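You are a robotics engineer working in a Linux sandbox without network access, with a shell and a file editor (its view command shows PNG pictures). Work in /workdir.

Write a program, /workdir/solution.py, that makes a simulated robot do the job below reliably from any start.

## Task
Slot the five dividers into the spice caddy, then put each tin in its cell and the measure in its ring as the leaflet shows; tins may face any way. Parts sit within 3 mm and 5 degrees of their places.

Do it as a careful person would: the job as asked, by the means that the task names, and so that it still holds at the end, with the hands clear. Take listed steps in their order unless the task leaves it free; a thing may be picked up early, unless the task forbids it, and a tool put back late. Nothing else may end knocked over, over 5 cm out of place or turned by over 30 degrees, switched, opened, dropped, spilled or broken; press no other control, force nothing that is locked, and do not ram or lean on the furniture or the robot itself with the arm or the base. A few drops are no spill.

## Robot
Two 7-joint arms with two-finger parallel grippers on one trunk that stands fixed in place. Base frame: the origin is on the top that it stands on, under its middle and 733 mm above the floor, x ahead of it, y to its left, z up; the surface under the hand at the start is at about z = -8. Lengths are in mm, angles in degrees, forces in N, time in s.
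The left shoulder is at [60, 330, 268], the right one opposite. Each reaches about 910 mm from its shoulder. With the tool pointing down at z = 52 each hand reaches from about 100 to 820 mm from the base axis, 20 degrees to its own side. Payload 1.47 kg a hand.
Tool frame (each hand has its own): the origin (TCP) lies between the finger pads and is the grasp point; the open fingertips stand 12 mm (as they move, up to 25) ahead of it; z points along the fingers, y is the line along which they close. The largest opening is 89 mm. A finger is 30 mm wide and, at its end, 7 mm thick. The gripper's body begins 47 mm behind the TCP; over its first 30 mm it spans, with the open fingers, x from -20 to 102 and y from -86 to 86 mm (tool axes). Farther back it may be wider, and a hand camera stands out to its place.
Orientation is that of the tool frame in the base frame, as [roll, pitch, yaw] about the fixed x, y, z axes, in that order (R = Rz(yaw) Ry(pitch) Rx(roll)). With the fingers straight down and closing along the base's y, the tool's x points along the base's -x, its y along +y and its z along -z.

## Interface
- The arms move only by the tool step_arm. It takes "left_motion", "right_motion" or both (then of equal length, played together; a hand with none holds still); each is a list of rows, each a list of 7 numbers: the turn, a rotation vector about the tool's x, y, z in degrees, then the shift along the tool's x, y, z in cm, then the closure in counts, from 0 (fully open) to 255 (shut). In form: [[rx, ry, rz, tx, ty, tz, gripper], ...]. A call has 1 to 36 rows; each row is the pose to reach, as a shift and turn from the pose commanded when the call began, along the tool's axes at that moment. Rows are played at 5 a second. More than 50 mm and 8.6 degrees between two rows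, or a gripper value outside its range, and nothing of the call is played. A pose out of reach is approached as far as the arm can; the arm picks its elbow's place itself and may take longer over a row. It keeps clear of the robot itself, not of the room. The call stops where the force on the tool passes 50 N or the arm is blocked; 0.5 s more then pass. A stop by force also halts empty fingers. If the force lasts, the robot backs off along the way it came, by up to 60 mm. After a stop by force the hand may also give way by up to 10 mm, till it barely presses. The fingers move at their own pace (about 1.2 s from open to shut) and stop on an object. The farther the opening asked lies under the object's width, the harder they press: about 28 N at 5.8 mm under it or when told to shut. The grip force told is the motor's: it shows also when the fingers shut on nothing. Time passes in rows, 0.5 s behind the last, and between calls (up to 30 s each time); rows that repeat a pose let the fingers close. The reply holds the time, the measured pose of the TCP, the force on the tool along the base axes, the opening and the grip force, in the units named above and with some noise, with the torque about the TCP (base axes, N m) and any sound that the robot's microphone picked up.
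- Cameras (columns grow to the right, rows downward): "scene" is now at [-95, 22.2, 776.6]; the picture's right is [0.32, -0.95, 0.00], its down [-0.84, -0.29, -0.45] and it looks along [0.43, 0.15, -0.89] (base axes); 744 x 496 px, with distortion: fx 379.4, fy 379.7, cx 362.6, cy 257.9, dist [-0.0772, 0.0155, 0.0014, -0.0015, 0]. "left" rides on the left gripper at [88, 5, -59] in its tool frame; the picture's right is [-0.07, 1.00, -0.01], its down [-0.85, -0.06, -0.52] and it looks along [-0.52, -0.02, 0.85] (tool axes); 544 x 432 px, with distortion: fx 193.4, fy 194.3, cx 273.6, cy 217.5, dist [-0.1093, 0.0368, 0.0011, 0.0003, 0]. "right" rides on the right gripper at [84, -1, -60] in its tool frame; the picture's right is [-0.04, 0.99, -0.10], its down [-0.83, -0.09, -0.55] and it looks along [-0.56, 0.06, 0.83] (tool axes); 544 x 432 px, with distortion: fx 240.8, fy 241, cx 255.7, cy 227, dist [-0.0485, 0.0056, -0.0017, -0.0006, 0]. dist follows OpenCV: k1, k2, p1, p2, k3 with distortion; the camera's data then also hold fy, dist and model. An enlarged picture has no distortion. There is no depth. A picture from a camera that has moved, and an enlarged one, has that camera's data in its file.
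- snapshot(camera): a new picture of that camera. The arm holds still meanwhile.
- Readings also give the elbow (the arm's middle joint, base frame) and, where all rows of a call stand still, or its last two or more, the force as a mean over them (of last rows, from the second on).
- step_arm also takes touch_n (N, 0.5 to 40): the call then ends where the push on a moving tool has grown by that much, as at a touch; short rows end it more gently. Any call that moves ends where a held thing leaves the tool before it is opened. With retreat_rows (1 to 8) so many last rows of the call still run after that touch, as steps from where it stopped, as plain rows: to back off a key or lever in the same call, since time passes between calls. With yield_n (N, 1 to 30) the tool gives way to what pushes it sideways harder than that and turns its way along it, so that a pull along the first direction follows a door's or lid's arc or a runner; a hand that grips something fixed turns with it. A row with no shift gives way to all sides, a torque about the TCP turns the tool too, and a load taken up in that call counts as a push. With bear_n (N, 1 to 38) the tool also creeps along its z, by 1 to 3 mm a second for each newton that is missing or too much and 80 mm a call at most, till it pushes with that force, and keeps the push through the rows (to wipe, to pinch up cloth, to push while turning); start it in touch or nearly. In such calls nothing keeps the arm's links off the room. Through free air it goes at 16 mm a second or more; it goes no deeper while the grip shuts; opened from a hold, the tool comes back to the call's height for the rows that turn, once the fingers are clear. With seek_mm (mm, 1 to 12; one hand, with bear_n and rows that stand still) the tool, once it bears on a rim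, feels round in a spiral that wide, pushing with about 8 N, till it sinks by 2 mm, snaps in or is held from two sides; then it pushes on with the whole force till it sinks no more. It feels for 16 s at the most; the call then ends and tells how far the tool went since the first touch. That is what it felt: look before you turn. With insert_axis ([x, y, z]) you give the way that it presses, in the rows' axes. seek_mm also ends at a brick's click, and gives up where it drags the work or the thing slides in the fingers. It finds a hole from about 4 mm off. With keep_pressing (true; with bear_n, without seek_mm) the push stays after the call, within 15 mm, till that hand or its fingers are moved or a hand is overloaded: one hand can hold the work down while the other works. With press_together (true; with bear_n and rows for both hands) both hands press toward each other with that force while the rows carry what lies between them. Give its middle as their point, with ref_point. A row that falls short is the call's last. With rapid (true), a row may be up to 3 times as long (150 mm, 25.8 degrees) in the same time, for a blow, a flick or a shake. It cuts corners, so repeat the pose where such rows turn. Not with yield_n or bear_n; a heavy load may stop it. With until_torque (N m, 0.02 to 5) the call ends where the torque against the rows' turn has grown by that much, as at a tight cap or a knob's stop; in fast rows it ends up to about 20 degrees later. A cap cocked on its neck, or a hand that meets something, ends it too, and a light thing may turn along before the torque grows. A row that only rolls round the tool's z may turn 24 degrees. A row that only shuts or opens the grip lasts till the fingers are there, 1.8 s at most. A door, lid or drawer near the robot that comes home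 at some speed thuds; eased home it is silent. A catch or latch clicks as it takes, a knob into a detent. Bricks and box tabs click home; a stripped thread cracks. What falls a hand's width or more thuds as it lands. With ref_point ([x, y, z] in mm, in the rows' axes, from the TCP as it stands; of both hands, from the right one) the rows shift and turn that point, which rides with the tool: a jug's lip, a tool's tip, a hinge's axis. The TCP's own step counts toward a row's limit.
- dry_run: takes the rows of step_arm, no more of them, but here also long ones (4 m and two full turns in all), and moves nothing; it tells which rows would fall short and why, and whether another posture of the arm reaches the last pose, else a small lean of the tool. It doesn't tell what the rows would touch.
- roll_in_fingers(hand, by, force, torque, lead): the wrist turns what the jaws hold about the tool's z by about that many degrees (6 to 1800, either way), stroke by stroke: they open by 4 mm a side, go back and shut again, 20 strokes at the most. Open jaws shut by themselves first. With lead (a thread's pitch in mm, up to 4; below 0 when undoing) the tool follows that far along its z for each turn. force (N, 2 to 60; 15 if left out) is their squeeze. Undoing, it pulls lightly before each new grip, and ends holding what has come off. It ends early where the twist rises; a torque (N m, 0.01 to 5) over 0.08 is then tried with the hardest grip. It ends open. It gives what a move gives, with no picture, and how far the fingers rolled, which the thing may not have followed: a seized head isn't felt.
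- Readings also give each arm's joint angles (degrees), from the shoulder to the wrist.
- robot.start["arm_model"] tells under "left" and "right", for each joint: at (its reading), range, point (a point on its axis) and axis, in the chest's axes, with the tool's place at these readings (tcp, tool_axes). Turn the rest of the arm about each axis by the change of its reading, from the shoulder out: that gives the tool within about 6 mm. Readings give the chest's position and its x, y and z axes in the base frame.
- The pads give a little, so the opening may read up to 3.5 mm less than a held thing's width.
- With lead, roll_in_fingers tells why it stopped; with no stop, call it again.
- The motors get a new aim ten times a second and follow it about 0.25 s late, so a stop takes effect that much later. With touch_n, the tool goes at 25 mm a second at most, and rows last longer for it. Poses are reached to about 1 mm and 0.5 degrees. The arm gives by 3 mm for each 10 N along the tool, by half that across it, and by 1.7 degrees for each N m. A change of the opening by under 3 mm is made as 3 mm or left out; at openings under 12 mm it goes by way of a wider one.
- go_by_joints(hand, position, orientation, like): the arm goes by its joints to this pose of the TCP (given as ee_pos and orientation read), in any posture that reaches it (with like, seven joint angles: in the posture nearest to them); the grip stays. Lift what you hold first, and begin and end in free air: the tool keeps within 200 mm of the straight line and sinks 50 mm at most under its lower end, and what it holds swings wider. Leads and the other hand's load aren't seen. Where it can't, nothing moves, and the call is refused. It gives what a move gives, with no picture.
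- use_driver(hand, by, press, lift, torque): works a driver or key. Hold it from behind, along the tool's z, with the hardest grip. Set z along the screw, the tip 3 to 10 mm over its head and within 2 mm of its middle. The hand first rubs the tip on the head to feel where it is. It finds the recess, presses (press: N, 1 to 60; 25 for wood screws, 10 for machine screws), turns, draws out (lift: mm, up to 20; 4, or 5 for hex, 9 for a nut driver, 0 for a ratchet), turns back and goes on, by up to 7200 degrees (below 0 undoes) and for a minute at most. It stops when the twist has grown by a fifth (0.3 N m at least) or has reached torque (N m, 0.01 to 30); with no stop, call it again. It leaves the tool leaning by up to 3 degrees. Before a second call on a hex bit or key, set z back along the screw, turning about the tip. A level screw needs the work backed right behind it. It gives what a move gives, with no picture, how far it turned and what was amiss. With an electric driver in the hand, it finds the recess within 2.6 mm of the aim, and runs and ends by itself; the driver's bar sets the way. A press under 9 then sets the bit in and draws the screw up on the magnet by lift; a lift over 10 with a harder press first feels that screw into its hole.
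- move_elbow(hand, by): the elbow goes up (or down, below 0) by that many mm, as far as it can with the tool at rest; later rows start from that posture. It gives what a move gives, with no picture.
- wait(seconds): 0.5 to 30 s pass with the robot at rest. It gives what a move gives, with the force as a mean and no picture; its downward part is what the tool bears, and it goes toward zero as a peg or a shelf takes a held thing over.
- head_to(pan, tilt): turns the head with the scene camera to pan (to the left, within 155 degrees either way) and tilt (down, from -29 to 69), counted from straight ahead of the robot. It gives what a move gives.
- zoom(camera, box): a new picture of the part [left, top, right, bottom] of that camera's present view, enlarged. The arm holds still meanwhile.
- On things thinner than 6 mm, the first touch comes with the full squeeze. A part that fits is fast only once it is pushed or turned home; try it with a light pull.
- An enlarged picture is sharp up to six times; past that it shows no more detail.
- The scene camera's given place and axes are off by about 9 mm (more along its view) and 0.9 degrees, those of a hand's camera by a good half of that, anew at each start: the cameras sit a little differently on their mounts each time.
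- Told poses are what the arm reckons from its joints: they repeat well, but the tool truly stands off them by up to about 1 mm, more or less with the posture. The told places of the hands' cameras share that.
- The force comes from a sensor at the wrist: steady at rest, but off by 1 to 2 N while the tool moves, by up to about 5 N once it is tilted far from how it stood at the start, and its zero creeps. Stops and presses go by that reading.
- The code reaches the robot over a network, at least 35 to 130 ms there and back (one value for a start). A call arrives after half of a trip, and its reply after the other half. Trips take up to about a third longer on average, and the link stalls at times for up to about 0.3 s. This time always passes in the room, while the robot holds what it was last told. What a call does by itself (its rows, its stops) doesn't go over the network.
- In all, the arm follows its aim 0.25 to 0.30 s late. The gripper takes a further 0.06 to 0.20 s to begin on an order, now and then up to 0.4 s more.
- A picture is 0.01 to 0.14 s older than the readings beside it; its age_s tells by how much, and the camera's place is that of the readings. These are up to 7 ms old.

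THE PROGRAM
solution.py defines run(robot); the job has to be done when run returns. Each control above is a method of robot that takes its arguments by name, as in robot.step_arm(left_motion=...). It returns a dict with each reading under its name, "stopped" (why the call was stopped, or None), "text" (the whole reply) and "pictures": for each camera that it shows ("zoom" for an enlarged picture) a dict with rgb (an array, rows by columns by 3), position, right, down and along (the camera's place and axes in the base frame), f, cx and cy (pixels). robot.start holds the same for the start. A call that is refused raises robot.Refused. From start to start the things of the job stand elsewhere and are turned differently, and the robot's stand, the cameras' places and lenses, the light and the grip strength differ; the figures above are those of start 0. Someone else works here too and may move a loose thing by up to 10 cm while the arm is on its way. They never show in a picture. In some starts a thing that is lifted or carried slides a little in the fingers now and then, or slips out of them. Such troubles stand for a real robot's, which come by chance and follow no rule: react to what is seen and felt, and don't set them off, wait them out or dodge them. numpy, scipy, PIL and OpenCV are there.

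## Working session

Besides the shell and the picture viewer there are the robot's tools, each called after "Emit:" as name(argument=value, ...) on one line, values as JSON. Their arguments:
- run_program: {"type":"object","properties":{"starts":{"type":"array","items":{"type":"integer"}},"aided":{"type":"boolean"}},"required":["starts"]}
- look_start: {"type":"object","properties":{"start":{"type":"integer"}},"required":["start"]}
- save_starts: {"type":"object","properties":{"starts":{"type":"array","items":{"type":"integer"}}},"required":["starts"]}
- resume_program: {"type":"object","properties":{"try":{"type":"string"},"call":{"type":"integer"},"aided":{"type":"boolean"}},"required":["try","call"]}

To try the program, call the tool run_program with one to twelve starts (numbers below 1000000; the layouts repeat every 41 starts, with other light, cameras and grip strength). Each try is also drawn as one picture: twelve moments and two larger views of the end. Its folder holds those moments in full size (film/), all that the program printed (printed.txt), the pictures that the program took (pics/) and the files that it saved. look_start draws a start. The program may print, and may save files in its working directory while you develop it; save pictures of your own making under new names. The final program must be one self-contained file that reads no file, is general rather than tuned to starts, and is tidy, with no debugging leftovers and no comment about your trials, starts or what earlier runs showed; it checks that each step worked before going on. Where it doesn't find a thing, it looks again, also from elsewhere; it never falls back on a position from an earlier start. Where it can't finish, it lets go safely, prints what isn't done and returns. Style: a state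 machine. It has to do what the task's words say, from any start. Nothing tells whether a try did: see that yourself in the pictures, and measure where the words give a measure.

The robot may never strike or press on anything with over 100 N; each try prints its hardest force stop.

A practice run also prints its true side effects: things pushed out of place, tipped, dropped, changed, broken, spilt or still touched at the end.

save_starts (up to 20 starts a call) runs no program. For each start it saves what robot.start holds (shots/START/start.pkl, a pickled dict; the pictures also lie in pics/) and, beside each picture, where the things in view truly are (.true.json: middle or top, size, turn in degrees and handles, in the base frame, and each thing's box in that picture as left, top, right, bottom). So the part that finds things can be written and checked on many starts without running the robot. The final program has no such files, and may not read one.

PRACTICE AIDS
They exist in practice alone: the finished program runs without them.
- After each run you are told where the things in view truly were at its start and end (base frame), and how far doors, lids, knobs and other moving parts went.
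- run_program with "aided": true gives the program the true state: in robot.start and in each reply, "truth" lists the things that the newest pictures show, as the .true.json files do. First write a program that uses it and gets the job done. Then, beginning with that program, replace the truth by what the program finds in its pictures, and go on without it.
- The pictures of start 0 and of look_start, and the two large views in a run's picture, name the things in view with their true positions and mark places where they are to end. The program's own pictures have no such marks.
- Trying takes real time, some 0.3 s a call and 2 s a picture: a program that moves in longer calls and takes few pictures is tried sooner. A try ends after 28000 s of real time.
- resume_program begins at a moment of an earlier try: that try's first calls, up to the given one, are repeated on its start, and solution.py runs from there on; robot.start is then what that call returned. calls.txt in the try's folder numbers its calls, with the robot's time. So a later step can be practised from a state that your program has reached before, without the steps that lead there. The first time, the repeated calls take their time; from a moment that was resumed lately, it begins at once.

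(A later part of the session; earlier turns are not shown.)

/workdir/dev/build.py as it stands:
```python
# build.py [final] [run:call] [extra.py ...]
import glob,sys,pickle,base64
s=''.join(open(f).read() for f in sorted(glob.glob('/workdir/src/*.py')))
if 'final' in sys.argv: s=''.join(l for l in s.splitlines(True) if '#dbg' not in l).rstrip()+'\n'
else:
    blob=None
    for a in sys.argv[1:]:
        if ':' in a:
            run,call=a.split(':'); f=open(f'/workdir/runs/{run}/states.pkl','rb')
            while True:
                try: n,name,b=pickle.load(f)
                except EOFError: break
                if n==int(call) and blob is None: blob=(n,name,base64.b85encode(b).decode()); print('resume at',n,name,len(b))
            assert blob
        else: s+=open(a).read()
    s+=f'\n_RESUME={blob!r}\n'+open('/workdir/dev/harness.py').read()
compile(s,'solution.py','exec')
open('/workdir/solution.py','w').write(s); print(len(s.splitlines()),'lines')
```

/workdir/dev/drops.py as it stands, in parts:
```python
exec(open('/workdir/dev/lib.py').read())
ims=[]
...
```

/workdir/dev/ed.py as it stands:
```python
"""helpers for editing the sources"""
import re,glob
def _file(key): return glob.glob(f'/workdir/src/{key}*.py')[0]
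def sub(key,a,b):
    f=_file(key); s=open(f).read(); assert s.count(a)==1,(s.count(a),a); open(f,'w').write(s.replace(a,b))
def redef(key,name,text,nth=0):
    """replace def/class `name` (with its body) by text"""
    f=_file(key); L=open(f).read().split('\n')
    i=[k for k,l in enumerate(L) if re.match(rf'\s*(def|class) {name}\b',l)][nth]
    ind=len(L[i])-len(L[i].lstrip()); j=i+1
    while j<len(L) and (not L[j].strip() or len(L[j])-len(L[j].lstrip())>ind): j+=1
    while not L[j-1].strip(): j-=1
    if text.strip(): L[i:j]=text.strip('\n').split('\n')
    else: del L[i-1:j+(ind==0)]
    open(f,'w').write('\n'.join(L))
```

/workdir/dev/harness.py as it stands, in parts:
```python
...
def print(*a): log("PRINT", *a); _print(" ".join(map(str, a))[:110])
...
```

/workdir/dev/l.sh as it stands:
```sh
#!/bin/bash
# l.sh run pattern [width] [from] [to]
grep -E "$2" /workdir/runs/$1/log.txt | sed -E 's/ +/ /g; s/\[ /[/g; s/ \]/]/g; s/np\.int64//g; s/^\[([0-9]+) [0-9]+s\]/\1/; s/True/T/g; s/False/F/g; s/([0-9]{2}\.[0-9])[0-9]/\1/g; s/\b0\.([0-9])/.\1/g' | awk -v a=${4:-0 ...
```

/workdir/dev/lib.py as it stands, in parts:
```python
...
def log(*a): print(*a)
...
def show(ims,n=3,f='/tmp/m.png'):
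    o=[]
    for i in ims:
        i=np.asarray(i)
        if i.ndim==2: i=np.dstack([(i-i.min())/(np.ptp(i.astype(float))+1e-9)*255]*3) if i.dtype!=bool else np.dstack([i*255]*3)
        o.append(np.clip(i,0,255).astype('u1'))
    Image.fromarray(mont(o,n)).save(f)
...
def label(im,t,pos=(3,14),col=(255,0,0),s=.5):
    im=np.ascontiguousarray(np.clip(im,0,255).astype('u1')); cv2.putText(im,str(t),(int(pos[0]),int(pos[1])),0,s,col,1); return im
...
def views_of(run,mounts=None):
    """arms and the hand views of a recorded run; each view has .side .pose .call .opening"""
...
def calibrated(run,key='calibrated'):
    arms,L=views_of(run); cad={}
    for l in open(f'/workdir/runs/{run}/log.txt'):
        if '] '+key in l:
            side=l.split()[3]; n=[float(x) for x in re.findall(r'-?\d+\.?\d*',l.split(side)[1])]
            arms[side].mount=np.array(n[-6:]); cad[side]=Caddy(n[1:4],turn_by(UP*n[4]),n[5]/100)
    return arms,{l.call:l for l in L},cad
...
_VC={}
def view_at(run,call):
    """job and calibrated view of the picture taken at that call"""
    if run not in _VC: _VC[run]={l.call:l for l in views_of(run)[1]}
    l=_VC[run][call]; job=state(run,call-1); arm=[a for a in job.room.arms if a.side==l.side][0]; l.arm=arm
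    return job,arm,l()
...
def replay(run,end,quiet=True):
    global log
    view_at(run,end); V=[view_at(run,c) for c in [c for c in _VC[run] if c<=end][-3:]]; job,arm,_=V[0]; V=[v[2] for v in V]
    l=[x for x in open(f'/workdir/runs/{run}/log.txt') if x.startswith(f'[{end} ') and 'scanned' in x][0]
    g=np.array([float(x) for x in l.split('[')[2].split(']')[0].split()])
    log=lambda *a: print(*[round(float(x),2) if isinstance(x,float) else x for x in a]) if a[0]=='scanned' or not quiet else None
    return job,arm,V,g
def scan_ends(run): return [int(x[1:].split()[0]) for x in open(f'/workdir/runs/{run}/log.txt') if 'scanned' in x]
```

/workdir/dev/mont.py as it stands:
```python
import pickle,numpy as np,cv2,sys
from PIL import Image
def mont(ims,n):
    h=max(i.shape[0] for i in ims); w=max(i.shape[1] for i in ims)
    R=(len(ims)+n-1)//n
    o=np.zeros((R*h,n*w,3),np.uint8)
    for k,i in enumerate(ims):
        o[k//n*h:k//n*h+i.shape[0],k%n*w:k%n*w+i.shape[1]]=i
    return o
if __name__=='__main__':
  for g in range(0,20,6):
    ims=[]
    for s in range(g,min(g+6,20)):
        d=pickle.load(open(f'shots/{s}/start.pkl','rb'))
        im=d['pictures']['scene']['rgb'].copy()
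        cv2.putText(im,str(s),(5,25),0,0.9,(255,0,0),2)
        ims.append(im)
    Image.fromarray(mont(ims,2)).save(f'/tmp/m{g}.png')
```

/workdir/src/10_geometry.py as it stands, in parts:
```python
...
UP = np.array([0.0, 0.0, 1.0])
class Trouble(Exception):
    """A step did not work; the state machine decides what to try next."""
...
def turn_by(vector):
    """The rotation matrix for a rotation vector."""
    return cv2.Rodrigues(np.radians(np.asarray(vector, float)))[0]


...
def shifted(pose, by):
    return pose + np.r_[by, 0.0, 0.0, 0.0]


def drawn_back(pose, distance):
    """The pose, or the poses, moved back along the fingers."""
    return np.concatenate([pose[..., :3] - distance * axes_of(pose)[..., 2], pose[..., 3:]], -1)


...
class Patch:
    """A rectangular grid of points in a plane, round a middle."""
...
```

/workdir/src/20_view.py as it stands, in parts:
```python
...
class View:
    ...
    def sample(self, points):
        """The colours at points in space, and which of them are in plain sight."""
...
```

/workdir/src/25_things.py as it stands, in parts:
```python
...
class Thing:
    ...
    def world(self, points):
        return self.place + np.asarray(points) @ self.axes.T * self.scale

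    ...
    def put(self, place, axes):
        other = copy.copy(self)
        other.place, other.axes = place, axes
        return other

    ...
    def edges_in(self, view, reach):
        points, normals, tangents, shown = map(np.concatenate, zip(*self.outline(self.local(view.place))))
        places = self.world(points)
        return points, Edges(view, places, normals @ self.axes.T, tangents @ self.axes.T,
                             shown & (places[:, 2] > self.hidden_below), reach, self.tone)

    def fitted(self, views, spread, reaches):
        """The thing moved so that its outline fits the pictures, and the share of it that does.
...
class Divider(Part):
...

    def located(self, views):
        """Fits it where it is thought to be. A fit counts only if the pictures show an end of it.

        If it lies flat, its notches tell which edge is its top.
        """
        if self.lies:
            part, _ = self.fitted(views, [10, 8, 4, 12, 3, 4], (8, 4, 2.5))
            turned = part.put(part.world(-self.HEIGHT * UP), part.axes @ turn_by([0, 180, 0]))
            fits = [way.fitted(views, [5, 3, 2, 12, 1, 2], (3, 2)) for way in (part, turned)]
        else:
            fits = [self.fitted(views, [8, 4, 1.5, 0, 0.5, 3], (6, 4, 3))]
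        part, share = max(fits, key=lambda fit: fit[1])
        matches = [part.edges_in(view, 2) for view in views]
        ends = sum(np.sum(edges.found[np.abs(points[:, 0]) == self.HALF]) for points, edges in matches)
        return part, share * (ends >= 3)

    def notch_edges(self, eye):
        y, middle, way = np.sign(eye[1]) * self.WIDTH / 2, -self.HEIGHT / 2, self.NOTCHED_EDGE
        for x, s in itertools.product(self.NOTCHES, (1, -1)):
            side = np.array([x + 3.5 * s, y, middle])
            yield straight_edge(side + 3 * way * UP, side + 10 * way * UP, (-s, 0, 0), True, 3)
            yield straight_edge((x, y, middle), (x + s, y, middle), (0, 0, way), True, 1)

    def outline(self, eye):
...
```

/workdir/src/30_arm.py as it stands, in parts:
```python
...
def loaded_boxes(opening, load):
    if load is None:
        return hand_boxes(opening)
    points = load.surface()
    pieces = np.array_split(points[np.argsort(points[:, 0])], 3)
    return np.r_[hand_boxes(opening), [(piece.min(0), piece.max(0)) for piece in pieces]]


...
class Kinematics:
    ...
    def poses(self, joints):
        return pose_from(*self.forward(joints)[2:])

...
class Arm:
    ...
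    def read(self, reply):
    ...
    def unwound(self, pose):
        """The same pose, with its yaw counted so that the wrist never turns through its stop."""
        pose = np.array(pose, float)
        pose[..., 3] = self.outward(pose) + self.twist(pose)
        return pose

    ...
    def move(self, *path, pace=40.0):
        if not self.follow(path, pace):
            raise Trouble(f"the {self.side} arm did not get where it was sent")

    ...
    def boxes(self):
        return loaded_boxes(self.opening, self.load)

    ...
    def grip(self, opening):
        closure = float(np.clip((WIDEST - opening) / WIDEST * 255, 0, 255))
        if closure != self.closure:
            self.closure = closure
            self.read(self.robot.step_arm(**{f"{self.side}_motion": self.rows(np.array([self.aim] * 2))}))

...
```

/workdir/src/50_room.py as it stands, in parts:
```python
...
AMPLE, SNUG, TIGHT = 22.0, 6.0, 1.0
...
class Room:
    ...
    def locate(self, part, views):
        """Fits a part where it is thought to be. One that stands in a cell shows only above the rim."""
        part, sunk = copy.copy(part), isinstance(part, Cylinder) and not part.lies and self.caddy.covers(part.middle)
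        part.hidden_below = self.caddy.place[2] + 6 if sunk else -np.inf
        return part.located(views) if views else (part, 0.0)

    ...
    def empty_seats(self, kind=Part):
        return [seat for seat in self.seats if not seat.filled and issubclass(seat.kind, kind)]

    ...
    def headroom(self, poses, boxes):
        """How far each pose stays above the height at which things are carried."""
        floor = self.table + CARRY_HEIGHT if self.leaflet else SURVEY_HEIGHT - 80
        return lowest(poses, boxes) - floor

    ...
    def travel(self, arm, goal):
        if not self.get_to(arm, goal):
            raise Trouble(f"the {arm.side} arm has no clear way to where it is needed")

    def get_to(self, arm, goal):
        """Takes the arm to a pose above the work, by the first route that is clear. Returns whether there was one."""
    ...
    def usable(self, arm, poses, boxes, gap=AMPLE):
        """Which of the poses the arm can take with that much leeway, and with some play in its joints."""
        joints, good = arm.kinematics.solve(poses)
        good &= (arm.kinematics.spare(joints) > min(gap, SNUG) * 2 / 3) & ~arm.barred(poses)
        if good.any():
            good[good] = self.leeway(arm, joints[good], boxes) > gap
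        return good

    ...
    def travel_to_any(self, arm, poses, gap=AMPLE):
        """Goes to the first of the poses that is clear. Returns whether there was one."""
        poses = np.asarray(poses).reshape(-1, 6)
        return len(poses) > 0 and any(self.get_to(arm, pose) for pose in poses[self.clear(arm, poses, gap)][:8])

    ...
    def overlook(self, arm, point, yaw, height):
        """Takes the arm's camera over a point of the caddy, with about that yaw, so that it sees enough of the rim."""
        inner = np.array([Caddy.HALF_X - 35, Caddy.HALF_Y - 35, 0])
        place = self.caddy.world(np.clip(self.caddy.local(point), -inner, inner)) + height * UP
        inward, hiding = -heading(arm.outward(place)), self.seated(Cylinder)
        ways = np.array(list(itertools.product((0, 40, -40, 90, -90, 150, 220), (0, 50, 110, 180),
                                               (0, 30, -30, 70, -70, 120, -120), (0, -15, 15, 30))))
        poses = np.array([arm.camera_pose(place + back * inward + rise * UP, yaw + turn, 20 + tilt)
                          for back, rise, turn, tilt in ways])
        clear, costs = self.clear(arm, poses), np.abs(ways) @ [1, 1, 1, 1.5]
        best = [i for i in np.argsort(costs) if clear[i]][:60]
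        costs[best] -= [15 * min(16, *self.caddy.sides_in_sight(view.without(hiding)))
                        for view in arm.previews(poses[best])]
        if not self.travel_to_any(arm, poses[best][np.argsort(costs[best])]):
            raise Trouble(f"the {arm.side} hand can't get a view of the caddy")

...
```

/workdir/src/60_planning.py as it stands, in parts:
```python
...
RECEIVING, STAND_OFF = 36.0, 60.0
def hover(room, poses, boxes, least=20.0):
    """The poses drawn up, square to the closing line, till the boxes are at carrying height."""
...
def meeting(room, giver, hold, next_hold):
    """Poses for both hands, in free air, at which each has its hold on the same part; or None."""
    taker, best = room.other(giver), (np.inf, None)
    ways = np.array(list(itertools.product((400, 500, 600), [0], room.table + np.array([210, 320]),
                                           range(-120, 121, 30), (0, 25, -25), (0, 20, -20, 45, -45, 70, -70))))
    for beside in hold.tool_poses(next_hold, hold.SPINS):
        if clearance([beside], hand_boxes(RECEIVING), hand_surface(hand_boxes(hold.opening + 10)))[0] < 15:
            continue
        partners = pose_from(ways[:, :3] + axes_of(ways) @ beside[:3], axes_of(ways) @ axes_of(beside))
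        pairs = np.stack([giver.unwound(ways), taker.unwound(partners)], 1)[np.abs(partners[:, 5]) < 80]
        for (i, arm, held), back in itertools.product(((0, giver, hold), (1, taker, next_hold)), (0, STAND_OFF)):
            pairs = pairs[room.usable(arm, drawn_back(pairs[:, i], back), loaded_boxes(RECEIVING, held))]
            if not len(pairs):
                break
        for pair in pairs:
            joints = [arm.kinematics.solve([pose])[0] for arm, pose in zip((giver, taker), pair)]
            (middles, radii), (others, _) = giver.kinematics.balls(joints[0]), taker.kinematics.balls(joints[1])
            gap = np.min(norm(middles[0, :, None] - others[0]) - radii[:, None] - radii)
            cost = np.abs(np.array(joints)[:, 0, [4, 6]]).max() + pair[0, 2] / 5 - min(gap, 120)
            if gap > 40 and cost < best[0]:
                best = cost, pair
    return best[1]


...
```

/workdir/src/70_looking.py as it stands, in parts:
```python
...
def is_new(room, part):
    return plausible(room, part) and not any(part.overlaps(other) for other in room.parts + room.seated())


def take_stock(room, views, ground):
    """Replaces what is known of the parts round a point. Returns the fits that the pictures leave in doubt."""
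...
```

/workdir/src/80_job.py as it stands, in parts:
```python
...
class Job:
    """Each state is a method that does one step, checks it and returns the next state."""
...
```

```bash
cd /workdir && cat > /tmp/e.py <<'E'
exec(open('/workdir/dev/ed.py').read())
redef('25','located','''
    def located(self, views):
        """Fits it where it is thought to be. A fit counts only as far as the pictures show its ends or notches.

        If it lies flat, the notches also tell which edge is its top.
        """
        if not self.lies:
            part, share = self.fitted(views, [8, 4, 1.5, 0, 0.5, 3], (6, 4, 3))
            return part, share * (part.borne_out(views, lambda x, z: np.abs(x) == self.HALF).sum() >= 3)
        part, _ = self.fitted(views, [10, 8, 4, 12, 3, 4], (8, 4, 2.5))
        turned = part.put(part.world(-self.HEIGHT * UP), part.axes @ turn_by([0, 180, 0]))
        fits = []
        for way in (self, part, turned):
            way, share = way.fitted(views, [5, 3, 2, 12, 1, 2], (4, 3, 2))
            notches = way.borne_out(views, lambda x, z: (np.abs(x) < self.HALF) & (z % self.HEIGHT > 0))
            fits.append((way, (share + notches.sum() / max(len(notches), 10)) / 2))
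        return max(fits, key=lambda fit: fit[1])

    def borne_out(self, views, chosen):
        """For each chosen point of its outline that is in sight, whether the pictures show an edge there."""
        matches = [self.edges_in(view, 2) for view in views]
        return np.concatenate([edges.found[edges.in_sight & chosen(*points.T[::2])] for points, edges in matches])
''',0)
sub('60','''            pairs = pairs[room.usable(arm, drawn_back(pairs[:, i], back), loaded_boxes(RECEIVING, held))]''','''            pairs = pairs[room.clear(arm, drawn_back(pairs[:, i], back), loaded_boxes(RECEIVING, held))]''')
redef('50','clear','''
    def clear(self, arm, poses, boxes, gap=AMPLE):
        """Which of the poses are usable and lie above the work."""
        return self.usable(arm, poses, boxes, gap) & (self.headroom(poses, boxes) > 0)
''')
sub('50','''        return len(poses) > 0 and any(self.get_to(arm, pose) for pose in poses[self.clear(arm, poses, gap)][:8])''','''        clear = self.clear(arm, poses, arm.boxes(), gap) if len(poses) else []
        return any(self.get_to(arm, pose) for pose in poses[clear][:8])''')
sub('50','self.clear(arm, poses), np','self.clear(arm, poses, arm.boxes()), np')
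E
python3 /tmp/e.py; cat > /tmp/t.py <<'E'
exec(open('/workdir/dev/lib.py').read())
for run,e in (('024_start32',171),('024_start32',260),('024_start5',180),('024_start14',204),('024_start14',288)):
    job,arm,V,g=replay(run,e); room=job.room; D=sorted(take_stock(room,V,g),key=lambda d:-d[1]); print([round(float(d[1]),2) for d in D if is_new(room,d[0])])
    W=[view_at(run,c)[2] for c in _VC[run] if e<c<=e+6]; p,s=room.locate(D[0][0],W); print(p.middle,p.lean,s)
E
python3 /tmp/t.py
cat > dev/drop.py <<'E'

_carry, _choose, _places = Job.carry, Job.choose, places_to_search
PATIENCE = 4
def places_to_search(room): return itertools.islice(_places(room), 2)
def carry(self):
    t, room = self.transfer, self.room
    n = len(room.empty_seats())
    if not t.part.lies and getattr(self, "just", None) != n and n in (17, 14, 12, 10, 8, 6, 4, 2, 1):
        self.just = n; arm = t.arm
        rng = np.random.default_rng(int(abs(t.pick[0]) * 100)); phase = rng.choice(4)
        over = hover(room, t.place, arm.boxes())
        if phase == 0: arm.move(shifted(t.pick, rng.uniform(25, 80) * UP))
        elif phase == 1: room.travel(arm, over)
        else: room.travel(arm, shifted(arm.aim + (arm.unwound(over) - arm.aim) * rng.uniform(0.3, 0.95), 20 * UP))
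        log("DROP", phase, t.part.name, arm.pose)
        arm.grip(t.hold.opening + 2); arm.grip(0)
        raise Trouble("dropped for practice")
    return _carry(self)
Job.carry = carry
E
python3 dev/build.py dev/drop.py
```

```text
scanned [307.2  413.1   -1.61] 3 [1, 3, 12, 1]
[0.94, 0.94, 0.73, 0.62, 0.59, 0.07]
[304.64 397.49  24.47] 87.46443236960069 0.9025000000000001
scanned [335.3  450.6   -1.85] 3 [0, 3, 12, 1]
[0.95, 0.95, 0.95, 0.49, 0.09, 0.08, 0.07, 0.06, 0.02, 0.0, 0.0, 0.0]
[320.78 394.99  25.34] 85.56401213356814 0.915
scanned [358.7  251.7   -1.92] 3 [1, 3, 12, 1]
[0.96, 0.96, 0.96, 0.58, 0.56, 0.45]
[362.48 303.19   1.16] 87.67932799360575 0.8625
scanned [ 530.5 -440.2 -175.9] 3 [1, 3, 12, 1]
[0.93, 0.93, 0.93, 0.77, 0.77, 0.59, 0.5, 0.48, 0.41, 0.12, 0.05, 0.04]
[ 546.05 -418.01 -159.24] 76.46674113649365 0.9791666666666667
scanned [ 480.8  -560.5  -175.92] 3 [0, 3, 12, 1]
[0.96, 0.96, 0.96, 0.74, 0.4, 0.39, 0.15, 0.11, 0.04, 0.03, 0.03, 0.0]
[ 484.85 -562.53 -157.02] 105.30733170921732 0.9088541666666667
2378 lines
```

Emit:
run_program(starts=[32,5,17,18,11], aided=true)

```text
start 32: the program ran to its end; ended at 828 s after 461 calls; force stops 0; side effects: none; picture: runs/025_start32/film.png
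truly, at the start (base frame, mm): bamboo spice caddy middle [312.0, 362.0, 16.0], turned -6.0 degrees; long caddy divider middle [409.0, 747.0, 15.0], turned 169.0 degrees; long caddy divider middle [408.0, 684.0, 15.0], turned 167.0 degrees; short caddy divider middle [393.0, 660.0, 15.0], turned 169.0 degrees; short caddy divider middle [384.0, 617.0, 15.0], turned 169.0 degrees; short caddy divider middle [388.0, 575.0, 15.0], turned -179.0 degrees; caraway tin middle [265.0, -9.0, 29.0], turned -159.0 degrees; cayenne tin middle [123.0, 123.0, 25.0], turned -24.0 degrees; cinnamon tin middle [326.0, 102.0, 29.0], turned -107.0 degrees; fennel tin middle [392.0, -27.0, 29.0], turned 133.0 degrees; garlic tin middle [205.0, 105.0, 29.0], turned 106.0 degrees; juniper tin middle [312.0, -104.0, 29.0], turned -127.0 degrees; nigella tin middle [172.0, -82.0, 29.0], turned -86.0 degrees; oregano tin middle [263.0, 73.0, 29.0], turned 114.0 degrees; paprika tin middle [27.0, 122.0, 25.0], turned 46.0 degrees; poppy tin middle [348.0, 51.0, 29.0], turned -23.0 degrees
truly, at the end (base frame, mm): bamboo spice caddy middle [312.0, 363.0, 16.0], turned -6.0 degrees; long caddy divider middle [297.0, 394.0, 21.0], turned 174.0 degrees; long caddy divider middle [285.0, 335.0, 35.0], turned 174.0 degrees; short caddy divider middle [393.0, 660.0, 15.0], turned 169.0 degrees; short caddy divider middle [384.0, 617.0, 15.0], turned 169.0 degrees; short caddy divider middle [388.0, 575.0, 15.0], turned -179.0 degrees; caraway tin middle [265.0, -9.0, 29.0], turned -159.0 degrees; cayenne tin middle [123.0, 123.0, 25.0], turned -24.0 degrees; cinnamon tin middle [326.0, 102.0, 29.0], turned -107.0 degrees; fennel tin middle [392.0, -27.0, 29.0], turned 133.0 degrees; garlic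 tin middle [205.0, 105.0, 29.0], turned 106.0 degrees; juniper tin middle [312.0, -104.0, 29.0], turned -127.0 degrees; nigella tin middle [172.0, -82.0, 29.0], turned -86.0 degrees; oregano tin middle [263.0, 73.0, 29.0], turned 114.0 degrees; paprika tin middle [27.0, 122.0, 25.0], turned 46.0 degrees; poppy tin middle [348.0, 51.0, 29.0], turned -23.0 degrees
Giving up: the long divider does not go back into its clips.
Not done: long divider 2, short divider 1, short divider 2, short divider 3, tin 1 of row 1, tin 2 of row 1, t

start 5: the program ran to its end; ended at 404 s after 259 calls; force stops 0; side effects: none; picture: runs/025_start5/film.png
truly, at the start (base frame, mm): bamboo spice caddy middle [396.0, 251.0, 16.0], turned -32.0 degrees; long caddy divider middle [486.0, 661.0, 15.0], turned 168.0 degrees; long caddy divider middle [477.0, 617.0, 15.0], turned 168.0 degrees; short caddy divider middle [467.0, 590.0, 15.0], turned -10.0 degrees; short caddy divider middle [458.0, 529.0, 15.0], turned 168.0 degrees; short caddy divider middle [443.0, 459.0, 15.0], turned 169.0 degrees; caraway tin middle [324.0, -56.0, 29.0], turned 8.0 degrees; cayenne tin middle [250.0, 45.0, 29.0], turned 68.0 degrees; cinnamon tin middle [421.0, -151.0, 29.0], turned 118.0 degrees; fennel tin middle [197.0, -140.0, 29.0], turned 126.0 degrees; garlic tin middle [460.0, -106.0, 29.0], turned -52.0 degrees; juniper tin middle [99.0, 48.0, 25.0], turned -133.0 degrees; nigella tin middle [208.0, -56.0, 29.0], turned 81.0 degrees; oregano tin middle [377.0, 11.0, 29.0], turned 159.0 degrees; paprika tin middle [365.0, -169.0, 29.0], turned 87.0 degrees; poppy tin middle [457.0, -34.0, 29.0], turned -164.0 degrees
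truly, at the end (base frame, mm): bamboo spice caddy middle [396.0, 251.0, 16.0], turned -32.0 degrees; long caddy divider middle [394.0, 286.0, 21.0], turned 148.0 degrees; long caddy divider middle [442.0, 494.0, 11.0], turned 154.0 degrees; short caddy divider middle [467.0, 590.0, 15.0], turned -10.0 degrees; short caddy divider middle [459.0, 529.0, 15.0], turned 168.0 degrees; short caddy divider middle [442.0, 456.0, 15.0], turned 164.0 degrees; caraway tin middle [324.0, -56.0, 29.0], turned 8.0 degrees; cayenne tin middle [250.0, 45.0, 29.0], turned 68.0 degrees; cinnamon tin middle [421.0, -151.0, 29.0], turned 118.0 degrees; fennel tin middle [197.0, -140.0, 29.0], turned 126.0 degrees; garlic tin middle [460.0, -106.0, 29.0], turned -52.0 degrees; juniper tin middle [99.0, 48.0, 25.0], turned -133.0 degrees; nigella tin middle [208.0, -56.0, 29.0], turned 81.0 degrees; oregano tin middle [377.0, 11.0, 29.0], turned 159.0 degrees; paprika tin middle [365.0, -169.0, 29.0], turned 87.0 degrees; poppy tin middle [457.0, -34.0, 29.0], turned -164.0 degrees
Giving up: no part can be brought to the place of long divider 2.
Not done: long divider 2, short divider 1, short divider 2, short divider 3, tin 1 of row 1, tin 2 of row 1, t

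start 17: the program ran to its end; ended at 2126 s after 1337 calls; force stops 0; side effects: none; picture: runs/025_start17/film.png
truly, at the start (base frame, mm): bamboo spice caddy middle [545.0, -24.0, -162.0], turned 95.0 degrees; long caddy divider middle [644.0, -464.0, -163.0], turned 4.0 degrees; long caddy divider middle [637.0, -416.0, -163.0], turned 9.0 degrees; short caddy divider middle [638.0, -372.0, -163.0], turned 9.0 degrees; short caddy divider middle [653.0, -329.0, -163.0], turned 0.0 degrees; short caddy divider middle [631.0, -292.0, -163.0], turned 4.0 degrees; caraway tin middle [503.0, 388.0, -150.0], turned 157.0 degrees; cayenne tin middle [428.0, 391.0, -150.0], turned 76.0 degrees; cinnamon tin middle [629.0, 307.0, -150.0], turned -77.0 degrees; fennel tin middle [796.0, 238.0, -154.0], turned -135.0 degrees; garlic tin middle [669.0, 393.0, -150.0], turned -146.0 degrees; juniper tin middle [437.0, 284.0, -150.0], turned 35.0 degrees; nigella tin middle [583.0, 237.0, -150.0], turned -19.0 degrees; oregano tin middle [491.0, 304.0, -150.0], turned 176.0 degrees; paprika tin middle [525.0, 232.0, -150.0], turned -13.0 degrees; poppy tin middle [457.0, 232.0, -150.0], turned -27.0 degrees
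truly, at the end (base frame, mm): bamboo spice caddy middle [546.0, -23.0, -162.0], turned 95.0 degrees; long caddy divider middle [576.0, -40.0, -157.0], turned 95.0 degrees; long caddy divider middle [519.0, -44.0, -157.0], turned 95.0 degrees; short caddy divider middle [552.0, -99.0, -157.0], turned -175.0 degrees; short caddy divider middle [542.0, 15.0, -157.0], turned 5.0 degrees; short caddy divider middle [548.0, -42.0, -157.0], turned 5.0 degrees; caraway tin middle [498.0, -133.0, -144.0], turned 101.0 degrees; cayenne tin middle [493.0, -75.0, -144.0], turned 16.0 degrees; cinnamon tin middle [488.0, -17.0, -144.0], turned -125.0 degrees; fennel tin middle [484.0, 39.0, -144.0], turned 138.0 degrees; garlic tin middle [555.0, -128.0, -144.0], turned -179.0 degrees; juniper tin middle [550.0, -70.0, -144.0], turned 59.0 degrees; nigella tin middle [546.0, -14.0, -144.0], turned -52.0 degrees; oregano tin middle [540.0, 44.0, -144.0], turned 42.0 degrees; paprika tin middle [611.0, -123.0, -144.0], turned -23.0 degrees; poppy tin middle [608.0, -66.0, -144.0], turned -27.0 degrees
Giving up: no part can be brought to the place of measure.
Not done: measure

start 18: the program ran to its end; ended at 1425 s after 528 calls; force stops 0; side effects: none; picture: runs/025_start18/film.png
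truly, at the start (base frame, mm): bamboo spice caddy middle [506.0, -56.0, -161.0], turned 93.0 degrees; long caddy divider middle [503.0, -511.0, -162.0], turned -5.0 degrees; long caddy divider middle [506.0, -450.0, -162.0], turned 163.0 degrees; short caddy divider middle [511.0, -410.0, -162.0], turned -10.0 degrees; short caddy divider middle [531.0, -360.0, -162.0], turned 163.0 degrees; short caddy divider middle [517.0, -311.0, -162.0], turned -5.0 degrees; caraway tin middle [374.0, 178.0, -148.0], turned -146.0 degrees; cayenne tin middle [680.0, 155.0, -151.0], turned 73.0 degrees; cinnamon tin middle [538.0, 278.0, -148.0], turned 30.0 degrees; fennel tin middle [603.0, 301.0, -148.0], turned -35.0 degrees; garlic tin middle [407.0, 333.0, -148.0], turned -151.0 degrees; juniper tin middle [387.0, 244.0, -148.0], turned 161.0 degrees; nigella tin middle [732.0, 402.0, -151.0], turned -101.0 degrees; oregano tin middle [456.0, 182.0, -148.0], turned 4.0 degrees; paprika tin middle [710.0, 287.0, -151.0], turned 116.0 degrees; poppy tin middle [585.0, 178.0, -148.0], turned -140.0 degrees
truly, at the end (base frame, mm): bamboo spice caddy middle [506.0, -56.0, -161.0], turned 93.0 degrees; long caddy divider middle [494.0, -370.0, -133.0], turned 27.0 degrees; long caddy divider middle [539.0, -74.0, -156.0], turned -87.0 degrees; short caddy divider middle [511.0, -410.0, -162.0], turned -10.0 degrees; short caddy divider middle [531.0, -360.0, -162.0], turned 163.0 degrees; short caddy divider middle [517.0, -311.0, -162.0], turned -5.0 degrees; caraway tin middle [374.0, 178.0, -148.0], turned -146.0 degrees; cayenne tin middle [680.0, 155.0, -151.0], turned 73.0 degrees; cinnamon tin middle [538.0, 278.0, -148.0], turned 30.0 degrees; fennel tin middle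 [603.0, 301.0, -148.0], turned -35.0 degrees; garlic tin middle [407.0, 333.0, -148.0], turned -151.0 degrees; juniper tin middle [387.0, 244.0, -148.0], turned 161.0 degrees; nigella tin middle [732.0, 402.0, -151.0], turned -101.0 degrees; oregano tin middle [456.0, 182.0, -148.0], turned 4.0 degrees; paprika tin middle [710.0, 287.0, -151.0], turned 116.0 degrees; poppy tin middle [585.0, 178.0, -148.0], turned -140.0 degrees
Giving up: no part can be brought to the place of long divider 1.
Not done: long divider 1, short divider 1, short divider 2, short divider 3, tin 1 of row 1, tin 2 of row 1, t

start 11: the program ran to its end; ended at 1714 s after 727 calls; force stops 0; side effects: none; picture: runs/025_start11/film.png
truly, at the start (base frame, mm): bamboo spice caddy middle [299.0, 148.0, 11.0], turned -70.0 degrees; long caddy divider middle [254.0, 542.0, 10.0], turned -166.0 degrees; long caddy divider middle [265.0, 487.0, 10.0], turned -167.0 degrees; short caddy divider middle [275.0, 461.0, 10.0], turned -166.0 degrees; short caddy divider middle [286.0, 420.0, 10.0], turned -166.0 degrees; short caddy divider middle [308.0, 388.0, 10.0], turned -170.0 degrees; caraway tin middle [445.0, -296.0, 24.0], turned -46.0 degrees; cayenne tin middle [343.0, -303.0, 24.0], turned -150.0 degrees; cinnamon tin middle [283.0, -303.0, 24.0], turned -13.0 degrees; fennel tin middle [76.0, -192.0, 20.0], turned -49.0 degrees; garlic tin middle [430.0, -137.0, 24.0], turned 29.0 degrees; juniper tin middle [514.0, -136.0, 24.0], turned 86.0 degrees; nigella tin middle [257.0, -223.0, 24.0], turned -142.0 degrees; oregano tin middle [333.0, -165.0, 24.0], turned -133.0 degrees; paprika tin middle [180.0, -197.0, 20.0], turned -80.0 degrees; poppy tin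 middle [373.0, -240.0, 24.0], turned -179.0 degrees
truly, at the end (base frame, mm): bamboo spice caddy middle [300.0, 148.0, 11.0], turned -70.0 degrees; long caddy divider middle [320.0, 174.0, 16.0], turned 111.0 degrees; long caddy divider middle [267.0, 155.0, 16.0], turned 110.0 degrees; short caddy divider middle [274.0, 265.0, 42.0], turned -161.0 degrees; short caddy divider middle [294.0, 164.0, 16.0], turned -160.0 degrees; short caddy divider middle [313.0, 112.0, 16.0], turned -160.0 degrees; caraway tin middle [445.0, -296.0, 24.0], turned -46.0 degrees; cayenne tin middle [343.0, -303.0, 24.0], turned -150.0 degrees; cinnamon tin middle [283.0, -303.0, 24.0], turned -13.0 degrees; fennel tin middle [76.0, -192.0, 20.0], turned -49.0 degrees; garlic tin middle [430.0, -137.0, 24.0], turned 29.0 degrees; juniper tin middle [514.0, -136.0, 24.0], turned 86.0 degrees; nigella tin middle [257.0, -223.0, 24.0], turned -142.0 degrees; oregano tin middle [333.0, -165.0, 24.0], turned -133.0 degrees; paprika tin middle [180.0, -197.0, 20.0], turned -80.0 degrees; poppy tin middle [373.0, -240.0, 24.0], turned -179.0 degrees
Giving up: no part can be brought to the place of short divider 1.
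Not done: short divider 1, tin 1 of row 1, tin 2 of row 1, tin 3 of row 1, tin 4 of row 1, tin 1 of row 2, tin
```

```bash
cd /workdir; for s in 32 5 18 11; do echo == $s; dev/l.sh 025_start$s "DROP|TROUBLE|second look|handover|pressed|REFUSED|FELL|put back" 100 | grep -v practice | sed 's/ divider//g' | head -11; done;  dev/l.sh 025_start17 "DROP|TROUBLE|second look|put back" 80 | grep -v practice | sed 's/ divider//g' | head -30; cat > dev/drops.py <<'E'
exec(open('/workdir/dev/lib.py').read())
ims=[]
for run in sys.argv[1:]:
    L=open(f'/workdir/runs/{run}/log.txt').read().splitlines(); arms,V=views_of(run)
    l=[l for l in L if 'DROP' in l][-1]; c=int(l[1:].split()[0]); e=[x for x in scan_ends(run) if x>c][0]
    job,arm,W,g=replay(run,e)
    for v in W[:2]: ims.append(label(v.sample(Patch(g+30*UP,200,1.1,(0,-1.,0),(-1.,0,0)).points)[0],f'{run[9:]} {v.call}'))
show(ims,4)
E
python3 dev/drops.py 025_start32 025_start5 025_start18 025_start11 025_start17
```

```text
== 32
103 second look measure [216.6 675.6 17.5] .0 .98 T
181 pressed .04 [.2 -.4 .5]
197 DROP 1 long [294.1 334.2 137.2 -6.4 -12.2 -.1]
220 second look long [283.9 335.7 20.6] .03 .62 T
245 second look long [304.6 463.5 43.1] 137.7 .6 T
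251 second look long [283.0 280.2 38.2] 114.8 .54 T
257 second look long [283.4 273.5 13.9] 130.7 .56 T
263 second look long [290.0 272.8 13.4] 130.7 .51 T
275 second look long [289.7 324.4 47.2] 160.3 .49 T
281 second look long [284.0 335.5 21.2] .08 .61 T
296 second look long [298.6 399.9 45.1] 148.2 .51 T
== 5
177 pressed .08 [-.1 -.1 .5]
193 DROP 2 long [437.5 481. 142.3 -18.8 -.4 -.1]
216 second look long [442.9 494.2 12.3] 56.5 .94 T
216 TROUBLE no part can be brought to the place of long 2
230 TROUBLE no part can be brought to the place of long 2
244 TROUBLE no part can be brought to the place of long 2
258 TROUBLE no part can be brought to the place of long 2
== 18
178 pressed -.12 [.6 -.4 .9]
194 DROP 3 long [492.7 -369.5 -34.5 26.9 .5 0.]
278 TROUBLE no part can be brought to the place of long 1
356 second look long [545.7 -194.4 -172.3] 81.5 .48 T
365 TROUBLE no part can be brought to the place of long 1
446 TROUBLE no part can be brought to the place of long 1
527 TROUBLE no part can be brought to the place of long 1
== 11
43 REFUSED go_by_joints it found no way there; nothing moved
179 pressed -.65 [-.7 1.2 1.9]
195 DROP 0 long [268.6 487.5 102.7 13.3 -11.6 -.1]
243 pressed -.42 [-.2 .1 0.]
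278 pressed -.52 [.1 -.3 .5]
313 pressed -.48 [.1 -.2 .9]
329 DROP 3 short [278.3 265.7 148.6 18.9 -12. -.2]
352 second look short [318.0 113.6 16.4] .02 .65 F
378 second look short [289.8 162.3 17.3] .03 .67 F
422 second look short [253.4 265.1 8.27] 91.3 .56 T
431 TROUBLE no part can be brought to the place of short 1
197 DROP 1 long [518.8 -45.5 -58.6 94.5 .1 -.2]
220 second look long [584.6 -45.2 -123.0] 154.1 .37 T
247 second look long [518.0 -44.5 -156.9] .18 .81 T
364 DROP 0 short [637.8 -371.7 -106.6 9.5 .3 -.2]
387 second look short [640.6 -380.7 -165.5] 99.1 .96 T
473 DROP 0 tin [427.6 390.5 -47.5 7.4 -.1 -.2]
559 DROP 2 tin [647. 147.6 -6.7 -26.2 12. 0.]
582 second look tin [714.3 155.9 -159.7] 87.9 .97 T
613 TROUBLE the tin is not where it was
634 second look tin [437.4 383.5 -154.6] 88.5 .94 T
732 DROP 2 tin [510.2 52.8 -11.2 -36.7 0. -0.]
817 DROP 3 tin [507.7 213.3 -11.7 -14.1 .1 -.1]
840 second look tin [468.3 186.1 -155.7] 88.5 .96 T
997 DROP 3 tin [649.7 24.7 -12.8 -30.2 -.1 0.]
1020 second look tin [718.6 4.2 -158.9] 89.4 .99 T
1051 TROUBLE the tin is not where it was
1072 second look tin [436.4 383.4 -154.8] 88.4 .9 T
1170 DROP 3 tin [591.3 275.9 -11.2 -8.6 -.1 -.2]
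1193 second look tin [561.5 311.8 -155.3] 88.5 .99 T
1268 DROP 2 measure [616.3 45.1 -23.4 80.1 -.1 -.1]
1293 second look measure [692.5 18.4 -165.9] 91.9 .92 T
1293 TROUBLE no part can be brought to the place of measure
1307 TROUBLE no part can be brought to the place of measure
1321 TROUBLE no part can be brought to the place of measure
1335 TROUBLE no part can be brought to the place of measure
```

View /tmp/m.png

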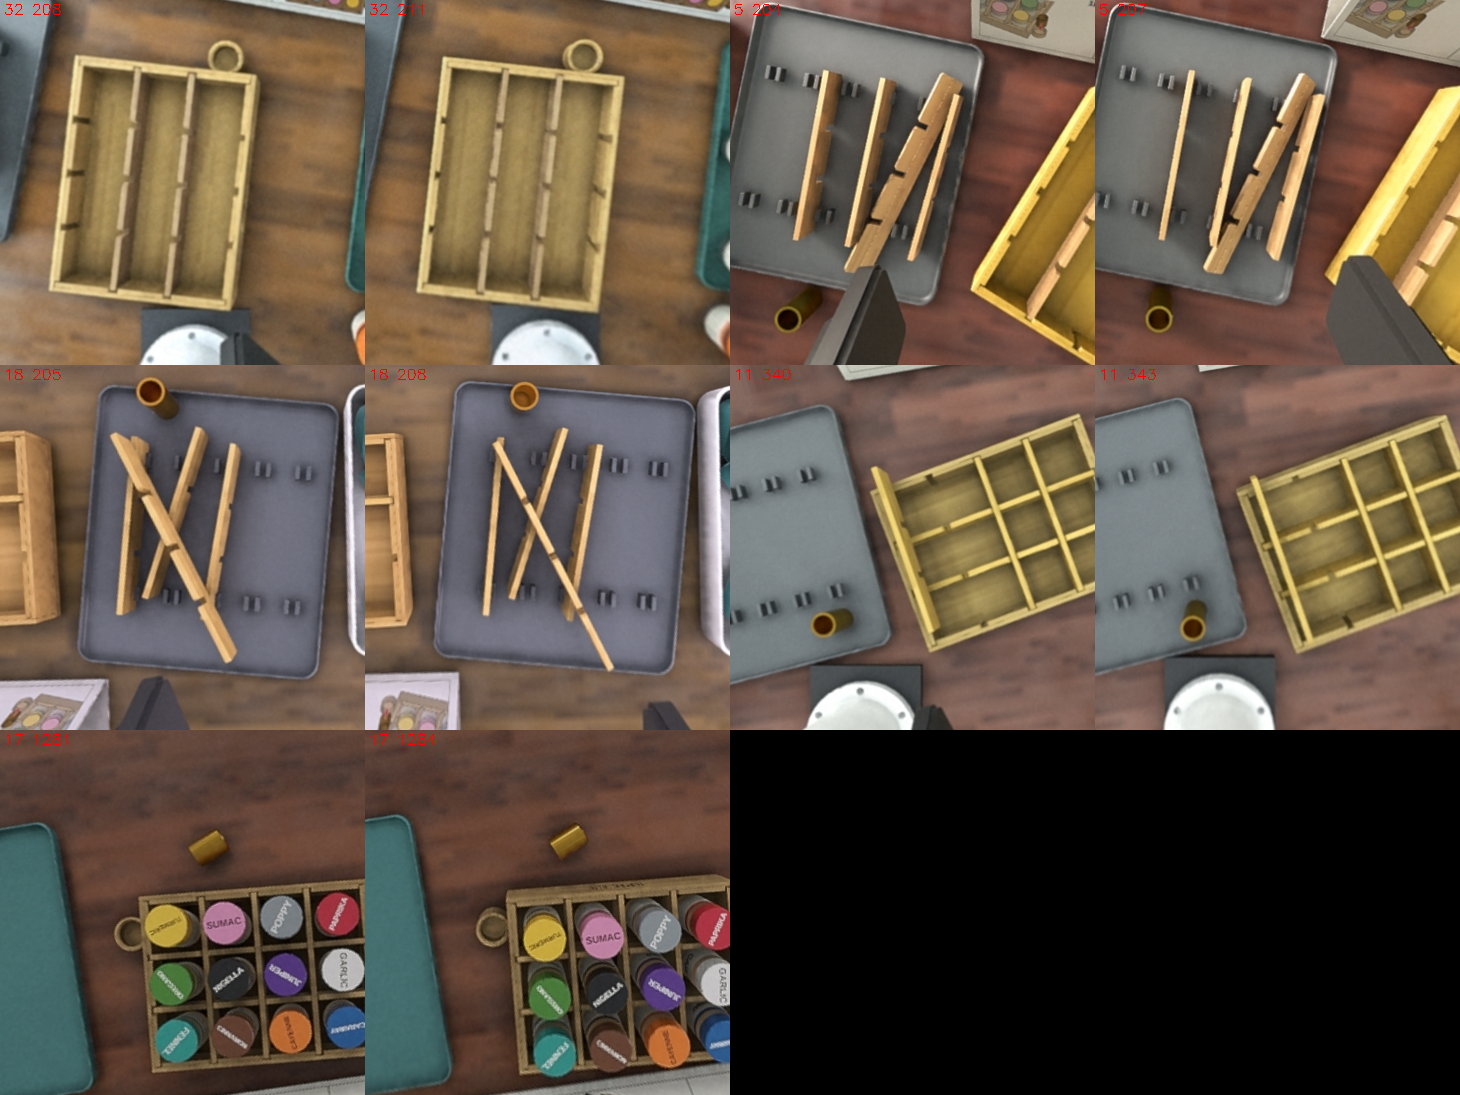

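```bash
cd /workdir && for d in runs/01[6-9]* runs/02*; do awk -v r=$(basename $d) '/PLAN/{p=$4} /   grip /{g=$2; n++} /left the tool|slipped out/{printf "%s %s #%d +%ds %s; ", r, p, n, $2-g, $3} END{printf "%s", ""}' $d/log.txt; done; echo; cat runs/01[6-9]*/log.txt runs/02*/log.txt | grep -c "   grip "; dev/l.sh 025_start32 "PLAN|TROUBLE|close|grip|dip|slide|work|caddy" 110 297 | head -32; dev/l.sh 025_start17 "PLAN|TROUBLE|close|grip|in hand|ease|down" 120 582 613
```

```text
016_start2 short #4 +1s stopped; 016_start2 short #6 +2s stopped; 019_start13 long #2 +2s stopped; 019_start29 tin #7 +2s stopped; 021_start10 tin #14 +2s stopped; 021_start22 tin #18 +1s stopped; 022_start32 long #1 +13s swing; 023_start20 tin #12 +1s stopped; 023_start22 tin #16 +2s stopped; 023_start37 tin #8 +1s stopped; 023_start37 tin #12 +1s stopped; 023_start37 measure #23 +76s swing; 025_start32 long #3 +2s stopped; 
620
335 TROUBLE no part can be brought to the place of long divider 2
340 caddy [.06 .26 -.02] .04 1.0 ((48), (77))
381 PLAN long divider long divider 2 left 2.24 T [293.7 334.7 44.2 -6.38 -12.0 -0.] [294.1 334.7 43.8 -6.32 -1
387 caddy [-.18 -.06 .15] -.07 1.0 ((49), (77))
391 close [0. 0. 0.] .02 1.0
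394 grip 6.0 5.91 [-.07 -.27 .27 -.14 .02 0.] [.5 -.2 .6]
396 TROUBLE the left arm did not get where it was sent
401 caddy [.37 -.15 -.23] .05 1.0 ((64), (59))
411 PLAN long divider long divider 2 left 2.24 T [300.1 333.7 43.6 -6.61 -11.8 0.] [294.3 334.4 43.7 -6.34 -12
417 caddy [-.17 .09 .3] -.01 1.0 ((50), (77))
421 close [0. 0. 0.] .13 1.0
424 grip 6.0 5.91 [-.34 .04 -.06 .22 .07 .2] [.5 -.3 .7]
429 caddy [.19 -.09 -1.56] -.11 1.0 ((14), (75))
433 dip T [.3 -.1 -.1] [-.01 -.04 .01]
434 slide .5 T [.1 .2 -.4] [.03 -.02 .01]
435 slide 2 T [.1 .1 -.2] [.01 -0. .02]
436 slide 3.5 T [.1 .2 -.1] [.03 -0. .02]
437 slide 5 T [.2 .1 -.2] [.02 -.02 0.]
437 TROUBLE the long divider did not find its slot
442 caddy [-.28 .14 1.11] .1 1.0 ((64), (45))
445 work .0 T 18.5 [.7 -.1 -1.7] [-.01 -.24 .02]
446 work 1.8 T 15.8 [-.2 -.1 -.4] [-.04 -.07 -0.]
447 work .0 T 13.3 [.1 -.3 -2.] [-.06 -.23 .01]
448 work 1.8 T 13.1 [-1.1 1.1 -3.7] [-.13 0. .02]
449 work 3.6 F 12.9 [-.1 .2 -.5] [-.03 .04 .03]
450 work 5.4 F 12.7 [-.3 -.5 -.6] [-.02 -.14 .04]
450 TROUBLE the long divider does not go back into its clips
453 work .0 T 18.0 [.1 -.2 -.4] [-.02 -.02 0.]
454 work .0 F 12.6 [-.4 -.3 -1.4] [-.03 .08 -0.]
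455 work 1.8 F 12.6 [-4.1 1. -4.8] [-.08 .02 .03]
457 work 3.6 F 12.5 [.2 -.5 -.7] [-.05 -0. 0.]
458 work 5.4 F 12.7 [-.5 -.3 -1.7] [-.04 -.18 .01]
582 PLAN tin spot left 24.0 F [715.3 156.2 -141.9 13.3 2.09 -.09] [428.9 391.6 -137.2 45. -0. -0.]
589 close [.02 -.19 -.29] 88.5 .99
592 grip 41.6 42.5 [.38 -.04 -.28 -.07 .29 .18] [-.4 -.2 1.]
597 in hand [.4 -.31 -1.17] [-0. .04 -0.] .98 41.6 [-.2 -.7 -.1]
603 set_down 
603 down [.9 -.51 5.94 -.1 .06 0.]
605 PLAN tin spot left 18.0 F [447.9 410.6 -140.2 45. -34. -0.] [785.2 227.5 -124.3 45. 56. -0.]
613 close [-2.18 1.95 1.45] 90.6 .42
613 TROUBLE the tin is not where it was
```

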